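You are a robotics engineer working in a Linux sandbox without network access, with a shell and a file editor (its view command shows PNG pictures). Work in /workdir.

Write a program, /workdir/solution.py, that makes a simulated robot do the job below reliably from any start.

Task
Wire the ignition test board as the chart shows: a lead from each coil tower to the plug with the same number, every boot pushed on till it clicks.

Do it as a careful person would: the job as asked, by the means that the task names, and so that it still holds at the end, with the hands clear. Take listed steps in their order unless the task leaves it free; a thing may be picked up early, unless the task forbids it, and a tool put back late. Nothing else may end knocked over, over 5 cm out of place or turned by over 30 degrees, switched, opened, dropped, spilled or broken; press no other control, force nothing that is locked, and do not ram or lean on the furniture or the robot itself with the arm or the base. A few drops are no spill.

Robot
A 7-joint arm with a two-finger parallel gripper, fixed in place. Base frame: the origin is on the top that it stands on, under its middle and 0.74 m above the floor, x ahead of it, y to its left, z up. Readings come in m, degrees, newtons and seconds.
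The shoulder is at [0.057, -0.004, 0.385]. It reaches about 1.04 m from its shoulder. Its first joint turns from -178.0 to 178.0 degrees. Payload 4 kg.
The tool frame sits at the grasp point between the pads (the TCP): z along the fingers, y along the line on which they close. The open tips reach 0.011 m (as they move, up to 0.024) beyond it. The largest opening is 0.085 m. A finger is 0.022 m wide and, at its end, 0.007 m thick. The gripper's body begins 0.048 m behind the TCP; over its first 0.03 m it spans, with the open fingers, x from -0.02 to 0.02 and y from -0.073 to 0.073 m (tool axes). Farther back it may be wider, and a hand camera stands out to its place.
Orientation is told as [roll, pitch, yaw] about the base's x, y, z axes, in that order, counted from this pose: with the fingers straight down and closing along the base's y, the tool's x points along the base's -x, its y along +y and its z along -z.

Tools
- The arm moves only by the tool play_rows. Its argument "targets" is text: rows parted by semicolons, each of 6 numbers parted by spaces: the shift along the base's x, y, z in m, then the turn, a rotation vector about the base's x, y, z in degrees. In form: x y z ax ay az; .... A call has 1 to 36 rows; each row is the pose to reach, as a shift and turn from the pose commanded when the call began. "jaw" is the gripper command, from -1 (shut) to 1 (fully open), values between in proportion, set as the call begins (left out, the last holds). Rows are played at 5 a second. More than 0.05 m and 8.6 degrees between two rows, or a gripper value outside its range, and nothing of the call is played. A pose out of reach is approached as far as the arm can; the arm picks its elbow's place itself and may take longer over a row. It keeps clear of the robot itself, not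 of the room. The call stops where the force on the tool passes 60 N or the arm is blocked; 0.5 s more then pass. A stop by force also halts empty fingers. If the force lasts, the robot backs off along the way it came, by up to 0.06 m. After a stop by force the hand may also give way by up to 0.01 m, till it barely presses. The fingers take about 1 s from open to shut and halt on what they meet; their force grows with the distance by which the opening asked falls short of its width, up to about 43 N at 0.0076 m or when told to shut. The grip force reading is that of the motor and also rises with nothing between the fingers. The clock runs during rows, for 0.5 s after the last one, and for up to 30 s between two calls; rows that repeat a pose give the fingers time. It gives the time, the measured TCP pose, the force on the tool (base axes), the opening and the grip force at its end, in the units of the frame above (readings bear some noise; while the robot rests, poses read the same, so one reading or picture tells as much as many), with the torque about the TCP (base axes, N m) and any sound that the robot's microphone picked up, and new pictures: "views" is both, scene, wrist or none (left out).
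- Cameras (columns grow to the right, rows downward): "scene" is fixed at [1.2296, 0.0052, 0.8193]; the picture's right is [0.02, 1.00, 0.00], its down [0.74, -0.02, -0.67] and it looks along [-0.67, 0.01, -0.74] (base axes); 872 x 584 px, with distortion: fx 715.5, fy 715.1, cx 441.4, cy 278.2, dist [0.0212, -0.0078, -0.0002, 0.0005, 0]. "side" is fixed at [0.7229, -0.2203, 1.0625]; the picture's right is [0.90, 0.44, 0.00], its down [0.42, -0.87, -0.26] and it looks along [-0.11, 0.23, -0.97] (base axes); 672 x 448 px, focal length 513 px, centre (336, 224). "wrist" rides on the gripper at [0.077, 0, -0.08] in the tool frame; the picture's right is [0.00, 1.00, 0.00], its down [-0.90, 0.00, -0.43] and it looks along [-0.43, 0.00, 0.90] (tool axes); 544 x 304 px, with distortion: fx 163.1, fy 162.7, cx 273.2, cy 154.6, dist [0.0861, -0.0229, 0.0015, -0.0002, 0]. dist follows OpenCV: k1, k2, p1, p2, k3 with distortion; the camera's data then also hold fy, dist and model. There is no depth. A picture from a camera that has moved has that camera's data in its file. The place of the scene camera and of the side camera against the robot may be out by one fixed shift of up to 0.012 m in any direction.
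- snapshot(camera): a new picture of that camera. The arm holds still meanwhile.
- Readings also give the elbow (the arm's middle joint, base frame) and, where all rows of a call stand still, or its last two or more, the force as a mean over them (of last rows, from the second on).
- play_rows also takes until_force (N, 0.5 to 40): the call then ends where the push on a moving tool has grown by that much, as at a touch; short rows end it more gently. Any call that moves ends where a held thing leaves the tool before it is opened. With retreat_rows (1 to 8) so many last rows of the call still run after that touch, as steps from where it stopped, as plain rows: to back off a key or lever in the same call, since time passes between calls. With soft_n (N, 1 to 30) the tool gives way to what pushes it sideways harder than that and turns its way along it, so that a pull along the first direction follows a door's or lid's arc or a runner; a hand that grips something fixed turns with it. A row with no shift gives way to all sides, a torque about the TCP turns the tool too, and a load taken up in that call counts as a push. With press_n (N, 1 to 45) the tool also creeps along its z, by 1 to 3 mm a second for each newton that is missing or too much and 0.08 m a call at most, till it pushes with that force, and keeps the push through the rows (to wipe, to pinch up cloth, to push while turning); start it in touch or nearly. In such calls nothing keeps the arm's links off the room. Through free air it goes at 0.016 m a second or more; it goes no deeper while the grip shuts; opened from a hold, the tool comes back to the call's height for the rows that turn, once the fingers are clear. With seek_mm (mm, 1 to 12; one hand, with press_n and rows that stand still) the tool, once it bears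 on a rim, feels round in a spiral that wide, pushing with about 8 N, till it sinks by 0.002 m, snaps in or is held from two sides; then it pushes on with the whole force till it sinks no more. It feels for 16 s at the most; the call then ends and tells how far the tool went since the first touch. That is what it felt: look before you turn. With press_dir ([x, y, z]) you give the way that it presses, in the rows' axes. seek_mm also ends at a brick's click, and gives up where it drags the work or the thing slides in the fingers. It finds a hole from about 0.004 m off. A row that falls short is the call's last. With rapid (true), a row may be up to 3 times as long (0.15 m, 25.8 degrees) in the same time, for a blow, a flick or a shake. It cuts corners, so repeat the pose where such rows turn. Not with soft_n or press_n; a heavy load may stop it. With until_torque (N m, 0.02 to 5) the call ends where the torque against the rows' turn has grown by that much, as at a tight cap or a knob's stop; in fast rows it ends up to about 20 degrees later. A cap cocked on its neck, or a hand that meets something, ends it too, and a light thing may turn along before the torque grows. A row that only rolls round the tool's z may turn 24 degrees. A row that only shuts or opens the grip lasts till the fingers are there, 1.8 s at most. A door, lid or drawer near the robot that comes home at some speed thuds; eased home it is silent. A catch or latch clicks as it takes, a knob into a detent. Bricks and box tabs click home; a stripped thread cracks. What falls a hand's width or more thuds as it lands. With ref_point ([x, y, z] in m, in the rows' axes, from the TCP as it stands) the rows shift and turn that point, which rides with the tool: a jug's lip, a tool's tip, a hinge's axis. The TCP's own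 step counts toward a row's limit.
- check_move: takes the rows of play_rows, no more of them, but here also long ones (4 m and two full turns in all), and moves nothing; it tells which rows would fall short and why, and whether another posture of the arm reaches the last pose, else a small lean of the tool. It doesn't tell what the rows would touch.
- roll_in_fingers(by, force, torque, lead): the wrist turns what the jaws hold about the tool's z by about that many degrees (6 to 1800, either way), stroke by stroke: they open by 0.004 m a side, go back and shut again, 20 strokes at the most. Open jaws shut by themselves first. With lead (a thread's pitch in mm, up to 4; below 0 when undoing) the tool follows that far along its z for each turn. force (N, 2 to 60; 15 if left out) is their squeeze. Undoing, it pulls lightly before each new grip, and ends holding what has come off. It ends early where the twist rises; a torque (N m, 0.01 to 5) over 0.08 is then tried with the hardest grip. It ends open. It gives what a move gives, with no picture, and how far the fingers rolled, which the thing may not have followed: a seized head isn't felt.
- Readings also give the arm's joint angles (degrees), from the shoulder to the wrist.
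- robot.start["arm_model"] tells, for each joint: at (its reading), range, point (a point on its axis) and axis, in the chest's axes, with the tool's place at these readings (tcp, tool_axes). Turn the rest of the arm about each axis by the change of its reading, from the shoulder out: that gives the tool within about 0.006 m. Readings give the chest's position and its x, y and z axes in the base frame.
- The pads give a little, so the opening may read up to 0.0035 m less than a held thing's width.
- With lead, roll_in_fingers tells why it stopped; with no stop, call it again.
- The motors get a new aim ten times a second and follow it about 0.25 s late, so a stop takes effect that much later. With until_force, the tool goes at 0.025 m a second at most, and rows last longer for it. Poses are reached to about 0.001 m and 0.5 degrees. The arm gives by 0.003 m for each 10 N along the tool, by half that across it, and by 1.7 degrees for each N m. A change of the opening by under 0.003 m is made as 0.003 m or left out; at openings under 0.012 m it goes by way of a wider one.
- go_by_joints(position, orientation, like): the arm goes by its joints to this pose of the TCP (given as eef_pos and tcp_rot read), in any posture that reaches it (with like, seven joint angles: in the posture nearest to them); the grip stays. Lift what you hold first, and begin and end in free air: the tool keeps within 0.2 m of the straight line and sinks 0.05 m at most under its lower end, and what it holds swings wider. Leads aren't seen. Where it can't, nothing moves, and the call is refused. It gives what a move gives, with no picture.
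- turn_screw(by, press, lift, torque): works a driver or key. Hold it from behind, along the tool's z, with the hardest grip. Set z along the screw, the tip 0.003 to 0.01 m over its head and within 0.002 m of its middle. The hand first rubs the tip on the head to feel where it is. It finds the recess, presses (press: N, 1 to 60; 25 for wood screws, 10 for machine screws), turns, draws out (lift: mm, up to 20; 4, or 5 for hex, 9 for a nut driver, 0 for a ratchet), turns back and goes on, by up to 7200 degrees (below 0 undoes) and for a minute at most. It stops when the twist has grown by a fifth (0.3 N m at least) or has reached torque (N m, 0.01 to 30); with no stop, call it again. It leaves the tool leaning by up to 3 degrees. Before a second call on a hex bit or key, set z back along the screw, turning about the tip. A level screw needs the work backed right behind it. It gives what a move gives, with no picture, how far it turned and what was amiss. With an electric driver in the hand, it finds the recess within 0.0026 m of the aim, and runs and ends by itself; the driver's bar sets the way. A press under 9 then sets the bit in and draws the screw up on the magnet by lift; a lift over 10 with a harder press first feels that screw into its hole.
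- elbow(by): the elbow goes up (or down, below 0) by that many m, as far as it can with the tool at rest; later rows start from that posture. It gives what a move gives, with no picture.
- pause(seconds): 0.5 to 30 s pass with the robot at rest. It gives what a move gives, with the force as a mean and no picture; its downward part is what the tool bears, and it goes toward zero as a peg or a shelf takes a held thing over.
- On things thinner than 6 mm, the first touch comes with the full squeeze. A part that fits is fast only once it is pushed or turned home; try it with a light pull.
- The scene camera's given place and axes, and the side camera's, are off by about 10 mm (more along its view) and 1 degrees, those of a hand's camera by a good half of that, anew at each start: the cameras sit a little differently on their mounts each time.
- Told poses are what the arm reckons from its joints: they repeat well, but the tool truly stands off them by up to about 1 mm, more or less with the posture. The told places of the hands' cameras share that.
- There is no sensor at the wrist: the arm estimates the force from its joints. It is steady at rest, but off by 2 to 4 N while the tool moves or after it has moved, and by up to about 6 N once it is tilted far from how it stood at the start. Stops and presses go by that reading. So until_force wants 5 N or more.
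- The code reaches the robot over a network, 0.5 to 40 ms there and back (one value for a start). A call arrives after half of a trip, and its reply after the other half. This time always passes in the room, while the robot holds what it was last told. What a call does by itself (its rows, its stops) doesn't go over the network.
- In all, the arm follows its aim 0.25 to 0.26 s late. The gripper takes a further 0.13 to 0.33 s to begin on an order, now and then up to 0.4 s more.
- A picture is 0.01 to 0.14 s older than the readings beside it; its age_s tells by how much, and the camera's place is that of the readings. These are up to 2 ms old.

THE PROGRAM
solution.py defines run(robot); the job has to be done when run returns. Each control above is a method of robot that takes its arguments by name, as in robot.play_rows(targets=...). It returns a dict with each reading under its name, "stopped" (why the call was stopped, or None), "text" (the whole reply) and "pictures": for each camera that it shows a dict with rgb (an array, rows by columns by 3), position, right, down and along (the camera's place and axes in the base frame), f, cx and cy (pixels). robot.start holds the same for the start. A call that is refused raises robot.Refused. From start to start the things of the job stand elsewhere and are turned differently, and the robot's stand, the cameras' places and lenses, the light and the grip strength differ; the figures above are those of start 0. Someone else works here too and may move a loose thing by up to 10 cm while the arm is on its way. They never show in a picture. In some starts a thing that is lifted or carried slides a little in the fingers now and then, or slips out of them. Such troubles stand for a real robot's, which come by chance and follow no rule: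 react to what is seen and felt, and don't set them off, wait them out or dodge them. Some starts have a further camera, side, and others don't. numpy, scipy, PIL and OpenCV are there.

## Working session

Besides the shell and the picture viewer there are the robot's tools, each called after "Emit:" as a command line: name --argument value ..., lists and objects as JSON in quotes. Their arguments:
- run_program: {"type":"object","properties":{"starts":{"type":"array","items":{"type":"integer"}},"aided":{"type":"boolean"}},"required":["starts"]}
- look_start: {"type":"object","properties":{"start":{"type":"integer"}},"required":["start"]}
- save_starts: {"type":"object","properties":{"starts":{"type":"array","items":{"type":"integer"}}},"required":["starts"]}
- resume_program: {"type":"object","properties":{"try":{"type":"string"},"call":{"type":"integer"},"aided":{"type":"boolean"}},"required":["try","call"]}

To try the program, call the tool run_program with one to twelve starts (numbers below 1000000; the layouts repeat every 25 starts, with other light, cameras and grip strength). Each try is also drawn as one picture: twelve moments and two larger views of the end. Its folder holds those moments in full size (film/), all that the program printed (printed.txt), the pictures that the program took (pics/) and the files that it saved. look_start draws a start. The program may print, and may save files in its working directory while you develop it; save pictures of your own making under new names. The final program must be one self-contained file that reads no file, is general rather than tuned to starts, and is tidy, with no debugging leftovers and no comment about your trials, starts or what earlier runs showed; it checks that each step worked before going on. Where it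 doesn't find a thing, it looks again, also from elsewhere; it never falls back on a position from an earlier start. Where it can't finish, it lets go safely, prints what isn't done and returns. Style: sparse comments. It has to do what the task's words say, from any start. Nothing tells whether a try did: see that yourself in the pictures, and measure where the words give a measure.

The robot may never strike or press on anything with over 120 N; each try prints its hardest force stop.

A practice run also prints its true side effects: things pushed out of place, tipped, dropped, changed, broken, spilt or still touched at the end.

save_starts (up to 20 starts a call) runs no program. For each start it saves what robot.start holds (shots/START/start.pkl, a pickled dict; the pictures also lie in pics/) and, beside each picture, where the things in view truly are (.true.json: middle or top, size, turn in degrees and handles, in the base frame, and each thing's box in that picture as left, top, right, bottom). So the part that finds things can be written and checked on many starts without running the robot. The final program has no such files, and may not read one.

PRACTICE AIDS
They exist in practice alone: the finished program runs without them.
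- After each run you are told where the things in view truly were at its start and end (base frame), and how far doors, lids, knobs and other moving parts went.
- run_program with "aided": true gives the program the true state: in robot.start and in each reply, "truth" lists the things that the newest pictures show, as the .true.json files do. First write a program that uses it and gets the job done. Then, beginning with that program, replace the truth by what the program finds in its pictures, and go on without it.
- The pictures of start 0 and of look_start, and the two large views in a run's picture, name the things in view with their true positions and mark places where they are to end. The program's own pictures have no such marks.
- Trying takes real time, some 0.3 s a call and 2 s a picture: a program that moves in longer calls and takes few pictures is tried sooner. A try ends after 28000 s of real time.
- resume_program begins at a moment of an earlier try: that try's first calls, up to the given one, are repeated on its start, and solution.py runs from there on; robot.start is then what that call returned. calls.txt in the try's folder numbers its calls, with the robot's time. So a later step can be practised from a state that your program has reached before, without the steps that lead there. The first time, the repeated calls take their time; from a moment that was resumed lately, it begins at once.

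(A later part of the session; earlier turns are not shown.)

View /workdir/view/a.png

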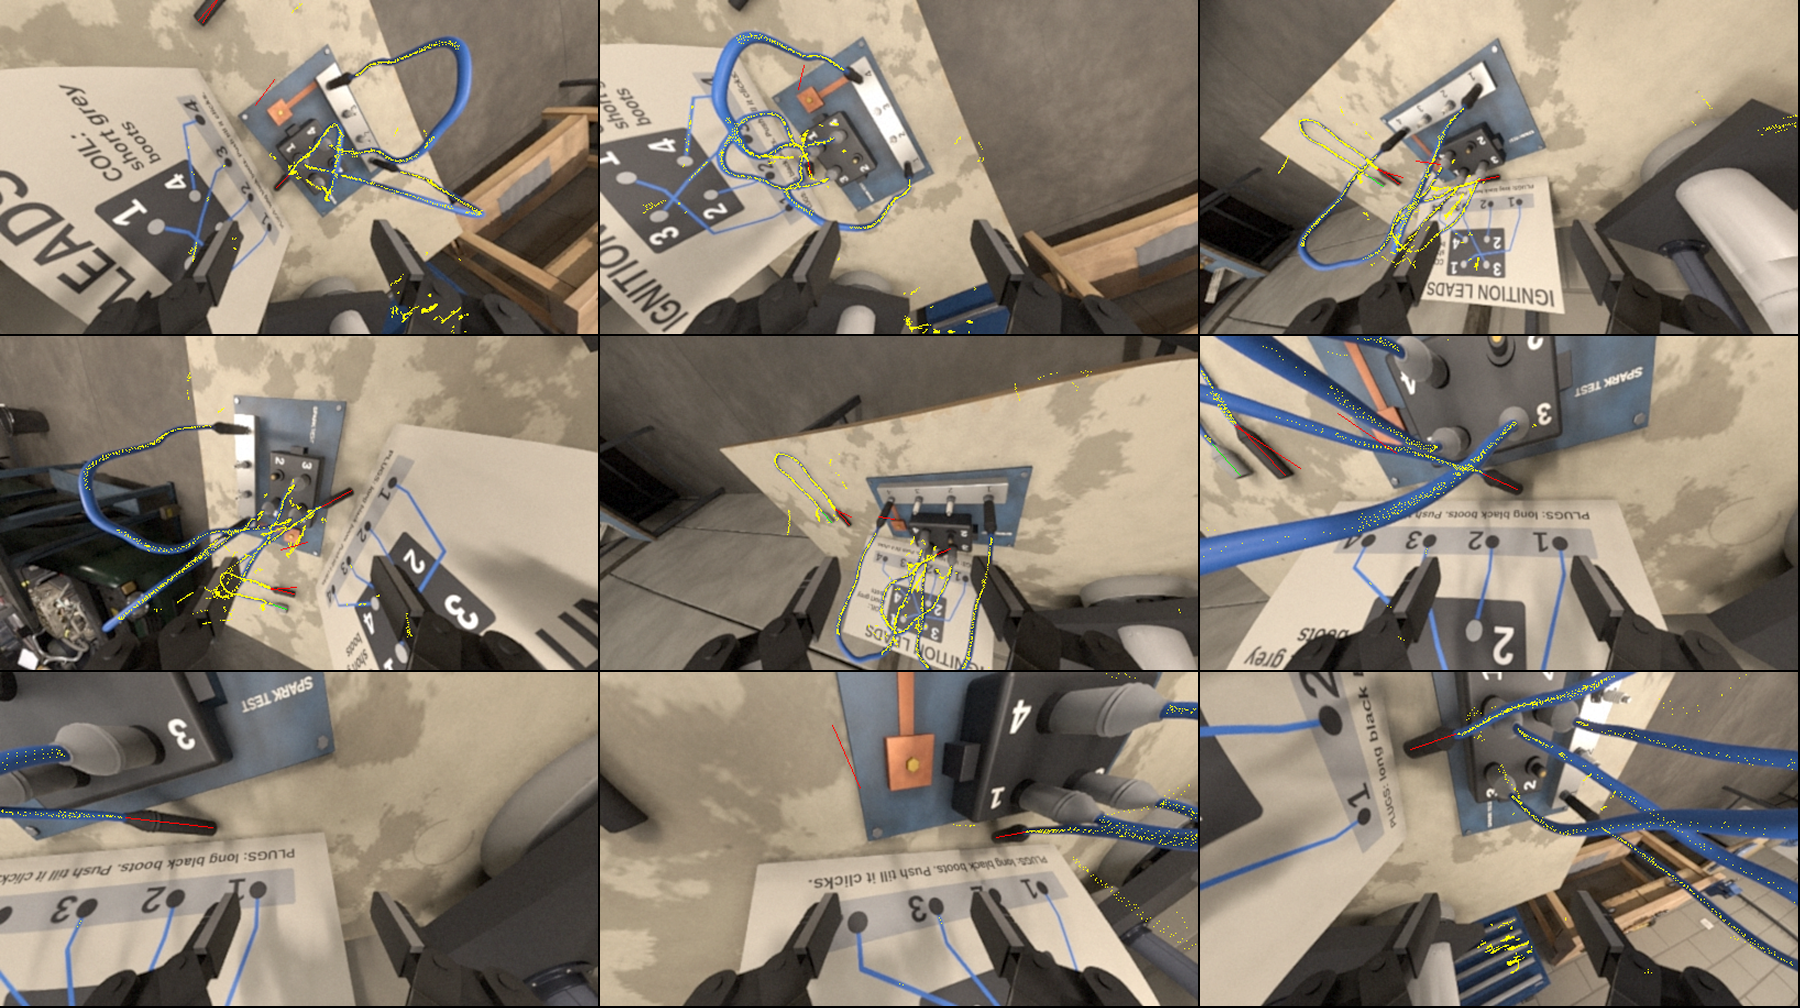

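```bash
cd /workdir && wc -l src/*.py dev/*.py && cat src/1_geom.py src/2_arm.py
```

```text
  143 src/1_geom.py
  213 src/2_arm.py
  174 src/3_board.py
  214 src/4_leads.py
  195 src/5_world.py
  123 src/6_plan.py
  137 src/7_job.py
   45 dev/base0.py
   62 dev/data6.py
   31 dev/e1.py
   44 dev/e2.py
   38 dev/e3.py
   15 dev/e4.py
   26 dev/e5.py
   18 dev/e6.py
   47 dev/fitgeo.py
   38 dev/hooks.py
   36 dev/kin0.py
    4 dev/load.py
   15 dev/mont.py
  139 dev/old_world.py
   15 dev/prof.py
   27 dev/x0.py
 1799 total
"""Wires the ignition test board: grey boots on the coil towers, black boots on the plugs."""
import itertools

import cv2
import numpy as np
from scipy import ndimage
from scipy.optimize import least_squares, minimize
from scipy.spatial import cKDTree
from scipy.spatial.transform import Rotation

UP = np.array([0.0, 0.0, 1.0])
TOOL_DOWN = np.diag([-1.0, 1.0, -1.0])

# Board frame: origin on the bench under the coil's middle, x along the rail, y toward the chart.
TOWERS = np.array([[x, y, 0.078] for y in (0.0285, -0.0285) for x in (-0.03, 0.03)])
PLUGS = np.array([[x, -0.1186, 0.079] for x in (-0.105, -0.035, 0.035, 0.105)])
BRASS = np.vstack([TOWERS, [0.1241, -0.002, 0.0235]])
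PLATE = (-0.17, 0.17, -0.167, 0.073, 0.007)
RAIL = (-0.1336, 0.1336, -0.152, -0.1025, 0.03)
COIL = (-0.073, 0.073, -0.052, 0.052, 0.05)
COIL_EARS = (-0.087, 0.087, -0.014, 0.014, 0.042)
BLOCK = (0.104, 0.144, -0.0215, 0.018, 0.0195)
STRAP = (0.118, 0.13, -0.1025, -0.0215, 0.01)
CHART_HALF_WIDTH, CHART_DEPTH, CHART_HEIGHT, CHART_LEAN = 0.21, 0.193, 0.265, np.radians(27)


class Unfinished(Exception):
    """The job cannot be carried on."""


def unit(v):
    v = np.asarray(v, float)
    return v / np.maximum(np.linalg.norm(v, axis=-1, keepdims=True), 1e-12)


def dot(a, b):
    return np.sum(a * b, axis=-1)


def norm(v):
    return np.linalg.norm(v, axis=-1)


def turn(rotvec):
    rotvec = np.asarray(rotvec, float)
    return Rotation.from_rotvec(rotvec.reshape(-1, 3)).as_matrix().reshape(rotvec.shape + (3,))


def rotvec_of(R):
    return Rotation.from_matrix(R.reshape(-1, 3, 3)).as_rotvec().reshape(R.shape[:-1])


def transposed(R):
    return np.swapaxes(R, -1, -2)


def apply(R, v):
    return (R @ np.asarray(v, float)[..., None])[..., 0]


def frame(z, x):
    z, x = np.broadcast_arrays(unit(z), x)
    x = unit(x - z * dot(z, x)[..., None])
    return np.stack([x, np.cross(z, x), z], axis=-1)


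def heading(angle):
    angle = np.asarray(angle, float)
    return np.stack([np.cos(angle), np.sin(angle), np.zeros_like(angle)], axis=-1)


def grid(*axes):
    return np.stack(np.meshgrid(*axes, indexing="ij"), axis=-1).reshape(-1, len(axes))


def sample(image, uv):
    """Bilinear values of an image at any array of pixel positions."""
    flat = np.asarray(uv, np.float32).reshape(-1, 2)
    padded = np.pad(flat, ((0, -len(flat) % 1024 or 1024), (0, 0))).reshape(-1, 1024, 2)
    out = cv2.remap(image, padded, None, cv2.INTER_LINEAR, borderMode=cv2.BORDER_REPLICATE)
    return out.reshape((-1,) + image.shape[2:])[:len(flat)].reshape(uv.shape[:-1] + image.shape[2:])


class Place:
    """A frame on the bench top."""

    def __init__(self, x, y, yaw):
        self.pose = np.array([x, y, yaw], float)
        self.origin = np.array([x, y, 0.0])
        self.yaw = yaw
        self.R = turn(UP * yaw)

    def to_base(self, points):
        return np.asarray(points, float) @ self.R.T + self.origin

    def to_local(self, points):
        return (np.asarray(points, float) - self.origin) @ self.R


class View:
    """A picture with its camera, optionally corrected for the camera's mounting error."""

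    def __init__(self, picture, error=np.zeros(6)):
        self.picture = picture
        self.rgb = picture["rgb"]
        told = frame(picture["along"], np.asarray(picture["right"], float))
        self.position = picture["position"] + told @ error[:3]
        self.R = told @ turn(error[3:])
        self.focal = np.array([picture["f"], picture.get("fy", picture["f"])])
        self.centre = np.array([picture["cx"], picture["cy"]])
        self.dist = np.asarray(picture.get("dist", np.zeros(5)), float)
        self.size = np.array(self.rgb.shape[1::-1])

    def project(self, points):
        """Pixel positions, and whether each lies in the picture."""
        local = (points - self.position) @ self.R
        depth = np.maximum(local[..., 2], 1e-3)
        x, y = local[..., 0] / depth, local[..., 1] / depth
        r2 = x * x + y * y
        ahead = (local[..., 2] > 0.02) & (r2 < 3.2)
        r2 = np.minimum(r2, 3.2)
        k1, k2, p1, p2, k3 = self.dist
        gain = 1 + r2 * (k1 + r2 * (k2 + r2 * k3))
        u = x * gain + 2 * p1 * x * y + p2 * (r2 + 2 * x * x)
        v = y * gain + 2 * p2 * x * y + p1 * (r2 + 2 * y * y)
        uv = np.clip(np.stack([u, v], axis=-1) * self.focal + self.centre, -5000, 5000)
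        return uv, ahead & np.all((uv > 1) & (uv < self.size - 2), axis=-1)

    def sees(self, points):
        return self.project(points)

    def rays(self, uv):
        K = np.array([[self.focal[0], 0, self.centre[0]], [0, self.focal[1], self.centre[1]], [0, 0, 1]])
        flat = np.asarray(uv, float).reshape(-1, 1, 2)
        xy = cv2.undistortPointsIter(flat, K, self.dist, None, None, (3, 30, 1e-6)).reshape(-1, 2)
        return np.column_stack([xy, np.ones(len(xy))]) @ self.R.T

    def on_level(self, uv, z):
        rays = self.rays(uv)
        return self.position + rays * (z - self.position[2]) / np.minimum(rays[:, 2:], -1e-3)

    def log_colour(self, blur):
        return np.log(cv2.GaussianBlur(self.rgb.astype(np.float32), (0, 0), blur) + 10)
CAMERA_AT = np.array([0.077, 0.0, -0.08])
CAMERA_AXES = np.column_stack([[0, 1, 0], unit([-0.9028, 0, -0.43]), unit([-0.43, 0, 0.9028])])
PAD_HALF_WIDTH = 0.011
FULL_OPENING = 0.085


def tip_reach(opening):
    return np.sqrt(0.0575 ** 2 - (opening / 2 - 0.0057) ** 2) - 0.033


def hand_spheres(opening):
    """Spheres (x, y, z, radius) in the tool frame that cover the hand and wrist."""
    side, tip = opening / 2, tip_reach(opening)
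    joint = tip - 0.0445
    crank = np.array([0.058 + 0.1 * side, -0.062 - 0.5 * side])
    knuckle = np.array([side + 0.025, joint - 0.007])
    finger = [(x, side + 0.0035, tip - back, 0.0042) for x in (-0.008, 0.008) for back in (0.003, 0.012, 0.022, 0.032)]
    finger += [(0, side + 0.0035, tip - 0.003, 0.0042), (0, side + 0.009, tip - 0.027, 0.008),
               (0, *(crank + knuckle) / 2, 0.012), (0, *crank, 0.013), (0, 0.04, -0.08, 0.016)]
    for x in (-1, 1):
        finger += [(0.01 * x, side + 0.011, joint, 0.01), (0.005 * x, *knuckle, 0.01),
                   (0.012 * x, 0.7 * side + 0.01, 0.7 * joint - 0.023, 0.009)]
    finger = np.array(finger)
    body = [(0, y, -0.066, 0.02) for y in (-0.018, 0, 0.018)]
    body += [(0, 0, -0.103, 0.04), (0, 0, -0.135, 0.042), (-0.041, 0, -0.087, 0.025), (-0.041, 0, -0.11, 0.025),
             (0.08, 0, -0.088, 0.022), (0.055, 0, -0.108, 0.014), (0.058, 0.023, -0.155, 0.027),
             (0.058, -0.023, -0.155, 0.027)]
    body += [(0, 0, z, 0.048) for z in (-0.175, -0.22, -0.265, -0.309)]
    return np.vstack([finger, finger * [1, -1, 1, 1], body])


def spheres_at(spheres, position, R):
    return spheres[:, :3] @ transposed(R) + position[..., None, :]


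def zyz(R):
    return np.stack([np.arctan2(R[..., 1, 2], R[..., 0, 2]), np.arccos(np.clip(R[..., 2, 2], -1, 1)),
                     np.arctan2(R[..., 2, 1], -R[..., 2, 0])], axis=-1)


def wrapped(angle):
    return (angle + np.pi) % (2 * np.pi) - np.pi


class Kinematics:
    LINK_RADIUS = 0.05

    def __init__(self, start):
        model = start["arm_model"]
        axes, origin = np.array(start["chest axes"]).T, np.array(start["chest position"])
        self.at = np.radians(model["at"])
        self.low, self.high = np.radians(model["range"]).T
        self.points = np.array(model["point"]) @ axes.T + origin
        self.axes = unit(np.array(model["axis"]) @ axes.T)
        self.tcp = axes @ model["tcp"] + origin
        self.tool = frame(axes @ model["tool_axes"][2], axes @ model["tool_axes"][0])
        self.cross = np.array([np.cross(np.eye(3), axis) for axis in self.axes])
        tcp, self.tool_at_zero, points, _ = self.forward(np.zeros(7))
        self.shoulder = np.r_[points[0, :2], points[1, 2]]
        self.upper, self.lower, self.hand = np.diff([points[1, 2], points[3, 2], points[5, 2], tcp[2]])

    def forward(self, q):
        """Tool position and axes, and each joint's point and axis."""
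        angle = (q - self.at)[..., None, None]
        steps = np.eye(3) + np.sin(angle) * self.cross + (1 - np.cos(angle)) * (self.cross @ self.cross)
        R, shift = np.broadcast_to(np.eye(3), q.shape[:-1] + (3, 3)), 0
        points, axes = [], []
        for i in range(7):
            points.append(R @ self.points[i] + shift)
            axes.append(R @ self.axes[i])
            R = R @ steps[..., i, :, :]
            shift = points[-1] - R @ self.points[i]
        return R @ self.tcp + shift, R @ self.tool, np.stack(points, -2), np.stack(axes, -2)

    def follow(self, q, position, R, rounds=3):
        """The postures nearest to q that reach the poses, and what is left of the error."""
        for step in range(rounds + 1):
            tcp, tool, points, axes = self.forward(q)
            error = np.concatenate([position - tcp, 0.3 * rotvec_of(R @ transposed(tool))], -1)
            if step == rounds:
                return q, norm(error)
            J = np.concatenate([np.cross(axes, tcp[..., None, :] - points), 0.3 * axes], -1)
            J_inverse = J @ np.linalg.inv(transposed(J) @ J + 1e-4 * np.eye(6))
            inward = 0.15 * (np.maximum(self.low + 0.2 - q, 0) - np.maximum(q - self.high + 0.2, 0))
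            change = inward + apply(J_inverse, error - apply(transposed(J), inward))
            change /= np.maximum(1, np.abs(change).max(-1, keepdims=True) / 0.25)
            q = np.clip(q + change, self.low + 0.02, self.high - 0.02)

    def postures(self, position, R):
        """Postures for each pose over a range of elbow places, with their strain; infinite where out of reach."""
        swing = np.radians([0, -12, 12, -25, 25, -40, 40, -55, 55])
        reach = position - self.hand * R[..., 2] - self.shoulder
        length = norm(reach)
        a, b = self.upper, self.lower
        bend = np.arccos(np.clip((length ** 2 - a * a - b * b) / (2 * a * b), -1, 1))
        lean = np.arccos(reach[..., 2] / length) - np.arctan2(b * np.sin(bend), a + b * np.cos(bend))
        sideways = np.array([0.0, 1.0, 0.0])
        upper = turn(np.arctan2(reach[..., 1], reach[..., 0])[..., None] * UP) @ turn(lean[..., None] * sideways)
        upper = turn(swing[:, None] * unit(reach)[..., None, :]) @ upper[..., None, :, :]
        lower = upper @ turn(bend[..., None] * sideways)[..., None, :, :]
        shoulder = zyz(upper)
        wrist = zyz(transposed(lower) @ (R @ self.tool_at_zero.T)[..., None, :, :])
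        bends = np.broadcast_to(bend[..., None, None], shoulder.shape[:-1] + (1,))

        def other(angles):
            return wrapped(angles * [1, -1, 1] + [np.pi, 0, np.pi])

        shoulder = np.where(np.abs(shoulder[..., 2:]) > 2.0, other(shoulder), shoulder) * [1, 1, -1]
        q = np.concatenate([np.concatenate([shoulder, bends, w * [-1, 1, -1]], -1) for w in (wrist, other(wrist))], -2)
        return q, self.strain(q) + 0.4 * np.tile(swing, 2) ** 2

    def strain(self, q):
        """Grows toward the joint limits and the stretched arm."""
        room = np.minimum(q - self.low, self.high - q)
        room[..., 3] = np.minimum(q[..., 3] - 0.2, room[..., 3])
        cost = (np.maximum(0.45 - room, 0) ** 2).sum(-1) * 6 + 0.1 * q[..., 2] ** 2 + 0.03 * q[..., 4] ** 2
        return np.where(room.min(-1) > 0.06, cost, np.inf)

    def link_points(self, q):
        points = self.forward(q)[2]
        share = np.array([0.0, 0.2, 0.4, 0.6, 0.8])[:, None]
        elbow = points[..., 3:4, :]
        return np.concatenate([elbow + share * (points[..., 5:6, :] - elbow),
                               elbow + share[1:3] * (points[..., 1:2, :] - elbow)], -2)


def straight(poses, step=0.03, angle=6.0):
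    """Positions and axes in even steps through the given poses, without the first."""
    positions, axes = [], []
    for (p0, R0), (p1, R1) in zip(poses, poses[1:]):
        rotvec = rotvec_of(R1 @ R0.T)
        count = int(max(1, np.ceil(norm(p1 - p0) / step), np.ceil(np.degrees(norm(rotvec)) / angle)))
        share = np.arange(1, count + 1)[:, None] / count
        positions.append(p0 + share * (p1 - p0))
        axes.append(turn(share * rotvec) @ R0)
    return np.concatenate(positions), np.concatenate(axes)


class Arm:
    """Moves the robot and keeps track of the commanded pose."""

    def __init__(self, robot):
        self.robot = robot
        self.kin = Kinematics(robot.start)
        self.clicks = 0
        self.note(robot.start)
        self.aim = self.position, self.R

    def note(self, reply):
        self.position = np.array(reply["eef_pos"])
        self.R = Rotation.from_euler("xyz", reply["tcp_rot"], degrees=True).as_matrix() @ TOOL_DOWN
        self.q = np.radians(reply["joint angles"])
        self.force = np.array(reply["contact_force"])
        self.opening = reply["grip_width"]
        heard = " ".join(line for line in reply["text"].splitlines() if line.startswith("heard"))
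        self.clicks += "snap" in heard or "click" in heard

    def play(self, positions, axes, **options):
        """Plays the poses as rows; False where the arm was stopped or fell short."""
        for first in range(0, len(positions), 36):
            p, R = positions[first:first + 36], axes[first:first + 36]
            rows = np.hstack([p - self.aim[0], np.degrees(rotvec_of(R @ self.aim[1].T))])
            reply = self.robot.play_rows(targets=";".join(" ".join(f"{v:.5f}" for v in row) for row in rows), **options)
            self.note(reply)
            short = "out of reach" in reply["text"]
            if reply["stopped"] or short or "press_n" in options or "left the" in reply["text"]:
                self.aim = self.position, self.R
                if reply["stopped"] or short:
                    return False
            else:
                self.aim = p[-1], R[-1]
        return True

    def move(self, position, R=None, step=0.03, angle=6.0, **options):
        return self.play(*straight([self.aim, (position, self.aim[1] if R is None else R)], step, angle), **options)

    def wait(self, rows, **options):
        return self.play(np.tile(self.aim[0], (rows, 1)), np.tile(self.aim[1], (rows, 1, 1)), **options)

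    def set_opening(self, opening):
        self.wait(6, jaw=float(2 * opening / FULL_OPENING - 1))

    def by_joints(self, q):
        position, R = self.kin.forward(q)[:2]
        angles = Rotation.from_matrix(R @ TOOL_DOWN).as_euler("xyz", degrees=True)
        try:
            reply = self.robot.go_by_joints(position=position.tolist(), orientation=angles.tolist(),
                                            like=np.degrees(q).tolist())
        except self.robot.Refused:
            return False
        self.note(reply)
        self.aim = (self.position, self.R) if reply["stopped"] else (position, R)
        return not reply["stopped"]

    def run(self, way, step=0.045, angle=8.0):
        """Follows a line of postures: by rows where the arm will stay on it, else by its joints."""
        fine = np.concatenate([np.linspace(a, b, 8, endpoint=False) for a, b in zip(way, way[1:])] + [way[-1:]])
        positions, axes = self.kin.forward(fine)[:2]
        effort = np.maximum(norm(np.diff(positions, axis=0)) / step,
                            np.degrees(norm(rotvec_of(axes[1:] @ transposed(axes[:-1])))) / angle)
        effort = np.r_[0, np.cumsum(effort)] / 0.85
        marks = np.searchsorted(effort, np.linspace(0, effort[-1], int(effort[-1]) + 2)[1:] - 1e-9)
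        tracked, by_rows = self.q, True
        for i in marks:
            tracked, error = self.kin.follow(tracked, positions[i], axes[i])
            by_rows &= error < 0.003 and np.abs(tracked - fine[i]).max() < 0.6
        if not by_rows:
            return all(self.by_joints(way[round(share * (len(way) - 1))]) for share in (0.25, 0.5, 0.75, 1))
        arrived = self.play(*straight([self.aim] + list(zip(positions[marks], axes[marks])), 0.048, 8.4))
        return arrived and (np.abs(self.q - way[-1]).max() < 0.7 or self.by_joints(way[-1]))

    def snapshot(self, camera):
        return self.robot.snapshot(camera=camera)["pictures"][camera]
```

```bash
cd /workdir && cat src/3_board.py src/4_leads.py
```

```text
def board_pattern():
    """Points on the board's top faces and the bench around it, with their rough colours."""
    parts = [((-0.2, 0.2, -0.19, 0.09, 0.0), (175, 165, 140)), (PLATE, (55, 80, 105)), (STRAP, (175, 95, 55)),
             (BLOCK, (175, 95, 55)), (RAIL, (160, 160, 160)), (COIL, (45, 45, 45))]
    xy = grid(np.arange(-0.196, 0.2, 0.008), np.arange(-0.188, 0.09, 0.008))
    z, colour = np.zeros(len(xy)), np.zeros((len(xy), 3))
    for (x0, x1, y0, y1, top), rgb in parts:
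        inside = (xy[:, 0] > x0) & (xy[:, 0] < x1) & (xy[:, 1] > y0) & (xy[:, 1] < y1)
        z[inside], colour[inside] = top, rgb
    return np.column_stack([xy, z]), np.log(colour + 10)


def chart_pattern():
    """Points on the chart's face, from the middle of its foot, with their rough colours."""
    parts = [((-0.19, 0.135, 0.262, 0.288), 110), ((-0.162, 0.169, 0.045, 0.083), 140),
             ((-0.164, 0.171, 0.019, 0.032), 135), ((0.095, 0.175, 0.16, 0.22), 145),
             ((-0.082, 0.084, 0.133, 0.245), 55)]
    xv = grid(np.arange(-0.2, 0.201, 0.008), np.arange(0.006, 0.295, 0.008))
    shade = np.full(len(xv), 190.0)
    for (x0, x1, v0, v1), grey in parts:
        shade[(xv[:, 0] > x0) & (xv[:, 0] < x1) & (xv[:, 1] > v0) & (xv[:, 1] < v1)] = grey
    for x in (-0.126, -0.042, 0.042, 0.126):
        shade[norm(xv - [x, 0.066]) < 0.01] = 60
    points = np.column_stack([xv[:, 0], xv[:, 1] * np.sin(CHART_LEAN), xv[:, 1] * np.cos(CHART_LEAN)])
    return points, np.log(np.tile(shade[:, None], 3) + 10)


def likeness(view, image, points, colours):
    """Correlation of the expected with the seen colours, for one set of points or a stack of sets."""
    uv, seen = view.sees(points)
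    weight = seen[..., None].astype(np.float32)
    count = np.maximum(weight.sum(-2, keepdims=True), 1)

    def centred(values):
        values = values - 0.6 * values.mean(-1, keepdims=True)
        return (values - (values * weight).sum(-2, keepdims=True) / count) * weight

    a, b = centred(sample(image, uv)), centred(colours)
    match = (a * b).sum((-1, -2)) / np.sqrt((a * a).sum((-1, -2)) * (b * b).sum((-1, -2)) + 1e-9)
    return match * np.sqrt(seen.mean(-1))


def placed(poses, points):
    return points @ transposed(turn(poses[:, 2:] * UP)) + (poses * [1, 1, 0])[:, None]


def polish(score, start, steps):
    steps = np.asarray(steps, float)
    simplex = np.vstack([np.zeros(len(steps)), np.eye(len(steps))])
    best = minimize(lambda x: -score(start + x * steps), simplex[0], method="Nelder-Mead",
                    options={"initial_simplex": simplex, "xatol": 0.03, "fatol": 1e-4})
    return start + best.x * steps, -best.fun


def best_place(views, pattern, poses):
    """The pose on the bench, out of the given ones and then refined, at which a pattern fits the pictures best."""
    points, colours = pattern
    coarse = [v.log_colour(0.005 * v.focal[0] + 1) for v in views]
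    fine = [v.log_colour(1.5) for v in views]

    def score(poses, images, every):
        where = placed(poses, points[::every])
        return np.mean([likeness(v, i, where, colours[::every]) for v, i in zip(views, images)], axis=0)

    scores = np.concatenate([score(part, coarse, 5) for part in np.array_split(poses, len(poses) // 500 + 1)])
    fits = [polish(lambda p: score(p[None], fine, 1)[0], poses[i], (0.01, 0.01, 0.05))
            for i in np.argsort(-scores)[:4]]
    pose, quality = max(fits, key=lambda fit: fit[1])
    return Place(*pose), quality


def find_board(view):
    """The board's rough place in one picture, searched about the copper-coloured patches."""
    red, green, blue = cv2.split(view.log_colour(1.5))
    copper = cv2.GaussianBlur(red - green + 0.3 * (green - blue), (0, 0), 0.004 * view.focal[0])
    rows, columns = np.nonzero(copper == cv2.dilate(copper, np.ones((15, 15))))
    spots = view.on_level(np.column_stack([columns, rows]), BLOCK[4])
    order = [i for i in np.argsort(-copper[rows, columns]) if norm(spots[i]) < 1.0][:12]
    if not order:
        return None
    yaws = np.radians(np.arange(0, 360, 4))
    middles = (spots[order][:, None] - apply(turn(yaws[:, None] * UP), BRASS[4])).reshape(-1, 3)
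    board, quality = best_place([view], board_pattern(), np.column_stack([middles[:, :2], np.tile(yaws, len(order))]))
    return board if quality > 0.3 else None


def find_chart(views, board):
    near = grid(np.arange(-0.24, 0.25, 0.02), np.arange(0.04, 0.33, 0.02), np.radians(np.arange(-40, 41, 8)))
    poses = np.column_stack([board.to_base(near * [1, 1, 0])[:, :2], near[:, 2] + board.yaw])
    return best_place(views, chart_pattern(), poses)


def brass_spots(view):
    red, green, blue = cv2.split(view.log_colour(0.6))
    yellow = np.minimum(red, green + 0.3) - blue - 2 * np.maximum(red - green - 0.4, 0)
    yellow *= np.exp(0.5 * (green - 5))
    smooth = cv2.GaussianBlur(yellow, (0, 0), 1.3)
    contrast = smooth - cv2.medianBlur(cv2.GaussianBlur(yellow, (0, 0), 5), 5)
    peaks = (contrast == cv2.dilate(contrast, np.ones((11, 11)))) & (contrast > 0.08)
    peaks[:8] = peaks[-8:] = peaks[:, :8] = peaks[:, -8:] = False
    offsets = np.arange(-7, 8)
    spots = []
    for row, column in zip(*np.nonzero(peaks)):
        patch = yellow[row - 7:row + 8, column - 7:column + 8]
        floor = np.median(patch)
        rise = smooth[row, column] - floor
        weight = np.clip(patch - floor - 0.4 * rise, 0, 0.35 * rise)
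        total = weight.sum()
        if total > 0 and weight[1:-1, 1:-1].sum() > 0.95 * total:
            spots.append([column + weight.sum(0) @ offsets / total, row + weight.sum(1) @ offsets / total])
    return np.array(spots).reshape(-1, 2)


def calibrate(pictures, board):
    """Solves the hand camera's mounting error and the board's place together, from the brass tips."""
    points, colours = board_pattern()
    images = [View(p).log_colour(2.0) for p in pictures]
    spread = np.array([0.006, 0.006, 0.012, 0.012, 0.012, 0.012])

    def score(x):
        where = Place(*x[3:]).to_base(points[::2])
        error = np.r_[x[:3], 0, 0, 0]
        return np.mean([likeness(View(p, error), i, where, colours[::2]) for p, i in zip(pictures, images)])

    x, _ = polish(score, np.r_[0, 0, 0, board.pose], (0.006, 0.006, 0.01, 0.01, 0.01, 0.03))
    x = np.r_[x[:3], 0, 0, 0, x[3:]]
    spots = [brass_spots(View(p)) for p in pictures]

    def expected(x):
        where = Place(*x[6:]).to_base(BRASS)
        return np.array([View(p, x[:6]).project(where)[0] for p in pictures])

    for reach in (12, 5, 2):
        uv = expected(x)
        seen = np.full_like(uv, np.inf)
        for i, found in enumerate(spots):
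            if len(found):
                seen[i] = found[norm(uv[i][:, None] - found).argmin(1)]
        used = norm(seen - uv) < reach
        if used.sum() < 15 or used[:, 4].sum() < 2:
            return None
        fit = least_squares(lambda x: np.r_[(expected(x) - seen)[used].ravel() / 0.3, x[:6] / spread], x,
                            loss="soft_l1", x_scale=0.01)
        x = fit.x
    return (x[:6], Place(*x[6:])) if np.median(np.abs(fit.fun)) < 1.5 else None


DIGITS = {1: [[(-4, 6), (0, 9), (0, -9)], [(-5, -9), (5, -9)]],
          2: [[(-5, 5), (-3, 8), (0, 9), (4, 7), (4, 3), (-5, -7), (-5, -9), (5, -9)]],
          3: [[(-5, 6), (0, 9), (4, 7), (4, 3), (-1, 0), (5, -3), (4, -7), (0, -9), (-5, -6)]],
          4: [[(3, -9), (3, 9), (-6, -4), (7, -4)]]}


def read_numbers(views, middles, light):
    """The numbers 1 to 4 that are printed at four places on the board, and the margin of that reading."""
    size = 0.00095 if light else 0.0008
    templates = {}
    for digit, strokes in DIGITS.items():
        canvas = np.zeros((52, 40), np.uint8)
        cv2.polylines(canvas, [np.int32(np.array(s) * [2, -2] + [20, 26]) for s in strokes], False, 255, 6)
        templates[digit] = cv2.GaussianBlur(canvas.astype(np.float32), (0, 0), 2.5)
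    down, right = np.mgrid[-32:32, -26:26] * size / 2
    patch = np.stack([right, -down, 0 * down], axis=-1)
    scores = np.zeros((4, 5))
    for view, board in views:
        grey = view.log_colour(0.3).mean(2) * (1 if light else -1)
        for i, middle in enumerate(middles):
            uv, seen = view.project(board.to_base(middle + patch))
            if seen.all():
                for digit, template in templates.items():
                    match = cv2.matchTemplate(sample(grey, uv), template, cv2.TM_CCOEFF_NORMED).max()
                    scores[i, digit] += max(match, 0) ** 3
    ranked = sorted(itertools.permutations(DIGITS), key=lambda order: -scores[range(4), order].sum())
    return ranked[0], scores[range(4), ranked[0]].sum() - scores[range(4), ranked[1]].sum()
BOOT_RADIUS = {"grey": 0.0105, "black": 0.009}
BOOT_BARREL = {"grey": 0.032, "black": 0.055}
BOOT_LENGTH = {"grey": 0.048, "black": 0.075}
CABLE_LENGTH = 0.468


def ramp(value, low, high):
    return np.clip((value - low) / (high - low), 0, 1)


def widest(image, size):
    return cv2.dilate(image, cv2.getStructuringElement(cv2.MORPH_ELLIPSE, (size, size)))


class Sight(View):
    """A hand camera picture with maps of what looks like cable and like boots."""

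    def __init__(self, picture, error, board, opening=FULL_OPENING):
        super().__init__(picture, error)
        self.free = self.free_of_hand(opening)
        bench = grid(np.arange(-0.5, 0.5, 0.01), np.arange(-0.19, 0.08, 0.01), [0])
        uv, weight = self.sees(board.to_base(bench[np.abs(bench[:, 0]) > 0.18]))
        colour = self.log_colour(0.6)
        values = sample(colour, uv[weight > 0]) if (weight > 0).sum() > 30 else colour[::8, ::8].reshape(-1, 3)
        colour -= np.median(values[values[:, 1] >= np.median(values[:, 1])], axis=0)
        light = colour.mean(2)
        blue = colour[..., 2] - colour[..., :2].mean(2)
        smooth = cv2.GaussianBlur(blue, (0, 0), 0.7)
        peak = widest(smooth, 7)
        thin = ramp(smooth - cv2.morphologyEx(smooth, cv2.MORPH_OPEN, np.ones((25, 25))), 0.1, 0.25)
        cable = ramp(smooth, 0.35, np.maximum(peak, 0.6)) * thin * ramp(light, -1.9, -1.6)
        middle = cv2.GaussianBlur(cable, (0, 0), 1.0) + cv2.GaussianBlur(cable, (0, 0), 2.5)
        self.ridge = (middle / np.maximum(widest(middle, 5), 0.5)) ** 3 * ramp(widest(cable, 5), 0.2, 0.7) * self.free
        black = ramp(light, -0.5, -0.95) * ramp(smooth, 0.5, 0.3)
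        grey = ramp(light, -1.0, -0.6) * ramp(smooth, 0.02, 0.08) * ramp(smooth, 0.34, 0.22) * ramp(light, 0.45, 0.25)
        self.maps = np.dstack([light, blue, black, grey]).astype(np.float32)

    def free_of_hand(self, opening):
        R = frame(self.picture["along"], np.asarray(self.picture["right"], float)) @ CAMERA_AXES.T
        spheres = hand_spheres(opening)
        spheres = spheres[spheres[:, 2] > -0.075]
        around = unit(grid(*[(-1, 0, 1)] * 3))
        skin = spheres[:, None, :3] + around * (spheres[:, None, 3:] + 0.0015) - CAMERA_AT
        uv = self.project(skin @ R.T + self.picture["position"])[0]
        free = np.ones(self.rgb.shape[:2], np.uint8)
        for i, j in zip(*np.nonzero(norm(spheres[:, None, :3] - spheres[:, :3]) < 0.028)):
            if i <= j and spheres[i, 1] * spheres[j, 1] >= 0:
                cv2.fillConvexPoly(free, cv2.convexHull(np.int32(np.vstack([uv[i], uv[j]]))), 0)
        return free.astype(np.float32)

    def sees(self, points):
        """Pixel positions, and a weight that is zero where a point is hidden and falls with its distance."""
        uv, seen = self.project(points)
        return uv, seen * (sample(self.free, uv) > 0.9) * ramp(norm(points - self.position), 0.6, 0.33)


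def cable_evidence(sights, points):
    """How well each point lies on a cable's middle line in the pictures that show it, and their number."""
    total = count = 0
    for sight in sights:
        uv, weight = sight.sees(points)
        total, count = total + sample(sight.ridge, uv) * weight, count + weight
    return total / (count + 0.5), count


def cable_cloud(sights, world):
    """Points on the cables, found along the rays through each picture's cable pixels."""
    found = [np.zeros((0, 3))]
    depths = 0.07 * 1.012 ** np.arange(170)
    for sight in sights:
        rows, columns = np.nonzero(sight.ridge > 0.8)
        if len(rows) == 0:
            continue
        points = sight.position + sight.rays(np.column_stack([columns, rows]))[:, None] * depths[:, None]
        local = world.board.to_local(points)
        possible = (local[..., 2] > np.where(local[..., 1] < -0.2, -0.12, -0.002)) & (local[..., 2] < 0.3)
        score = np.zeros(possible.shape)
        evidence, count = cable_evidence(sights, points[possible])
        score[possible] = evidence * (count > 2.2)
        points = points[np.arange(len(score)), score.argmax(1)][score.max(1) > 0.45]
        near = points[:, None] + unit(points - sight.position)[:, None] * np.linspace(-0.003, 0.003, 7)[:, None]
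        evidence = cable_evidence(sights, near)[0]
        found.append(near[np.arange(len(near)), evidence.argmax(1)][evidence.max(1, initial=0) > 0.55])
    points = np.vstack(found)
    points = points[(world.board_distance(points) > 0) & (world.room_distance(points) > 0.002)]
    _, cell, count = np.unique(np.round(points / 0.003), axis=0, return_inverse=True, return_counts=True)
    points = np.column_stack([np.bincount(cell.ravel(), points[:, i]) / count for i in range(3)])
    return points[cKDTree(points).query_ball_point(points, 0.008, return_length=True) >= 4]


class Boot:
    def __init__(self, kind, mouth, axis, quality=1.0):
        self.kind, self.mouth, self.axis, self.quality = kind, mouth, axis, quality
        self.radius = BOOT_RADIUS[kind]
        self.tail = mouth - BOOT_LENGTH[kind] * axis
        self.middle = (mouth + self.tail) / 2

    def distance(self, points):
        ends = self.mouth - 0.6 * self.radius * self.axis, self.tail + 0.012 * self.axis
        return segment_distance(points, *ends) - self.radius


def boot_evidence(sights, kind, tails, axes):
    """How well boots with these tails and axes fit the pictures, by their colour, outline and cable."""
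    length, barrel, radius = BOOT_LENGTH[kind], BOOT_BARREL[kind], BOOT_RADIUS[kind]
    stations = np.r_[0.006, 0.011, np.linspace(length - barrel + 0.002, length - 0.003, 5)]
    radii = np.interp(stations, [0, length - barrel], [0.005, radius])[:, None]
    line = tails[:, None] + stations[:, None] * axes[:, None]
    mouths = tails + length * axes
    behind = tails[:, None] - np.array([0.003, 0.007, 0.012])[:, None] * axes[:, None]
    arc = np.radians([-40, 0, 40])[:, None]
    channel = 2 if kind == "black" else 3
    total = count = 0
    for sight in sights:
        ray = line[:, 3] - sight.position
        blur = 1.3 * norm(ray)[:, None, None] / sight.focal[0]
        ray = unit(ray)
        side = unit(np.cross(axes, ray))
        onward = np.cross(ray, side)
        bulge = np.cross(side, axes)
        bulge *= np.where(dot(bulge, onward) < 0, -1, 1)[:, None]
        rim = mouths[:, None] + radius * (np.cos(arc) * bulge[:, None] + np.sin(arc) * side[:, None])
        outline = np.concatenate([line + radii * side[:, None], line - radii * side[:, None], rim], 1)
        outward = np.stack([side] * 7 + [-side] * 7 + [onward] * 3, 1)
        uv, weight = sight.sees(np.concatenate([outline - blur * outward, outline + blur * outward, line, behind], 1))
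        values = sample(sight.maps, uv)
        inside, outside, core = values[:, :17], values[:, 17:34], values[:, 34:41]
        step = inside - outside
        lighter = np.maximum(-step[..., 0], 0) / 0.3 if kind == "black" else np.abs(step[..., 0]) / 0.5
        edge = np.hypot(lighter, step[..., 1] / (0.3 if kind == "black" else 0.12))
        edge = edge / (1 + edge) * (0.4 + 0.6 * inside[..., channel])
        joint = ramp(values[:, 41, 1] - core[:, 0, 1], 0, 0.6)
        score = (0.75 * edge[:, :14].mean(1) + 0.3 * edge[:, 14:].mean(1) + 0.25 * core[..., channel].mean(1)
                 + 0.1 * joint + 0.1 * sample(sight.ridge, uv[:, 41:]).mean(1) - 0.2 * ramp(core[:, :3, 1], 0.4, 0.7).mean(1))
        weight = weight[:, 34:].min(1)
        total, count = total + score * weight, count + weight
    return total / (count + 0.3) * ramp(count, 1.0, 2.2)


def fit_boot(sights, kind, tail, axis, spread=1.0, rounds=12):
    random = np.random.default_rng(0)
    half = BOOT_LENGTH[kind] / 2
    best = np.r_[tail + half * axis, half * axis]
    scale = np.diag([0.003] * 3 + [0.004] * 3) * spread
    for _ in range(rounds):
        tries = np.vstack([best, best + random.normal(size=(90, 6)) @ scale])
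        axes = unit(tries[:, 3:])
        tries[:, 3:] = half * axes
        score = boot_evidence(sights, kind, tries[:, :3] - tries[:, 3:], axes)
        elite = tries[np.argsort(-score)[:14]]
        scale = np.linalg.cholesky(0.6 * np.cov(elite.T) + 0.4 * scale.T @ scale + 1e-9 * np.eye(6)).T
        best = elite[:7].mean(0)
    axis = unit(best[3:])
    return Boot(kind, best[:3] + half * axis, axis, score.max())


def distinct(boots, taken=()):
    """The boots that don't overlap a surer one, or one of those taken."""
    kept = []
    for boot in sorted(boots, key=lambda b: -b.quality):
        if all(min(b.distance(boot.middle), boot.distance(b.middle)) > 0.002 for b in [*kept, *taken]):
            kept.append(boot)
    return kept


def find_boots(sights, cloud, known):
    """The boots at the ends of the cables and at the places where some were before."""
    fits = [fit_boot(sights, b.kind, b.tail, b.axis, 1.0, 6) for b in known]
    if len(cloud) >= 10:
        tangents = np.array([np.linalg.eigh(np.cov(cloud[near].T))[1][:, 2]
                             for near in cKDTree(cloud).query(cloud, 9)[1]])
        axes = np.vstack([tangents, -tangents])
        tails = np.vstack([cloud, cloud]) + 0.002 * axes
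        for kind in BOOT_LENGTH:
            score = boot_evidence(sights, kind, tails, axes)
            for _ in range(12):
                i = score.argmax()
                if score[i] < 0.2:
                    break
                fits.append(fit_boot(sights, kind, tails[i], axes[i], 1.3, 6))
                score[(norm(tails - tails[i]) < 0.012) & (axes @ axes[i] > 0.6)] = 0
    fits = [fit_boot(sights, b.kind, b.tail, b.axis, 0.5) for b in fits if b.quality > 0.42]
    return distinct([b for b in fits if b.quality > 0.66])


def trace(cable, boot, others):
    """Follows the cable from a boot: the likeliest line, and for each other boot the likeliest line that ends there."""
    step, limit = 0.008, 0.0065
    bends = np.vstack([np.zeros(2)] + [size * heading(np.arange(n) * 2 * np.pi / n)[:, :2]
                                       for size, n in ((0.14, 6), (0.3, 8), (0.5, 8))])
    lines, ways, costs = boot.tail[None, None], -boot.axis[None], np.zeros(1)
    joined, half = {}, None
    for count in range(1, int(1.25 * CABLE_LENGTH / step)):
        across = frame(ways, np.array([0.37, 0.61, 0.7]))[..., :2]
        ways = unit(ways[:, None] + bends @ transposed(across))
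        ends = lines[:, None, -1] + step * ways
        off = np.minimum(cable.query(ends, distance_upper_bound=limit)[0], limit)
        costs = (costs[:, None] + (off / 0.004) ** 2 + 5 * dot(bends, bends)).ravel()
        ends, ways = ends.reshape(-1, 3), ways.reshape(-1, 3)
        order = np.argsort(costs)[:1500]
        cells = np.round(np.hstack([ends[order] / 0.004, ways[order] / 0.4])) @ 1000.0 ** np.arange(-1, 2, 0.5)
        keep = order[np.sort(np.unique(cells, return_index=True)[1])[:160]]
        lines = np.concatenate([lines[keep // len(bends)], ends[keep, None]], 1)
        ways, costs = ways[keep], costs[keep]
        if count == int(0.55 * CABLE_LENGTH / step):
            half = lines[0]
        for other in others:
            miss = norm(lines[:, -1] - other.tail)
            total = costs + (miss / 0.005) ** 2 + 8 * (1 - ways @ other.axis)
            total += ((count * step - CABLE_LENGTH) / 0.02) ** 2
            i = total.argmin()
            if miss[i] < 0.012 and total[i] < joined.get(other, (np.inf,))[0]:
                joined[other] = total[i], lines[i]
    return half, joined
```

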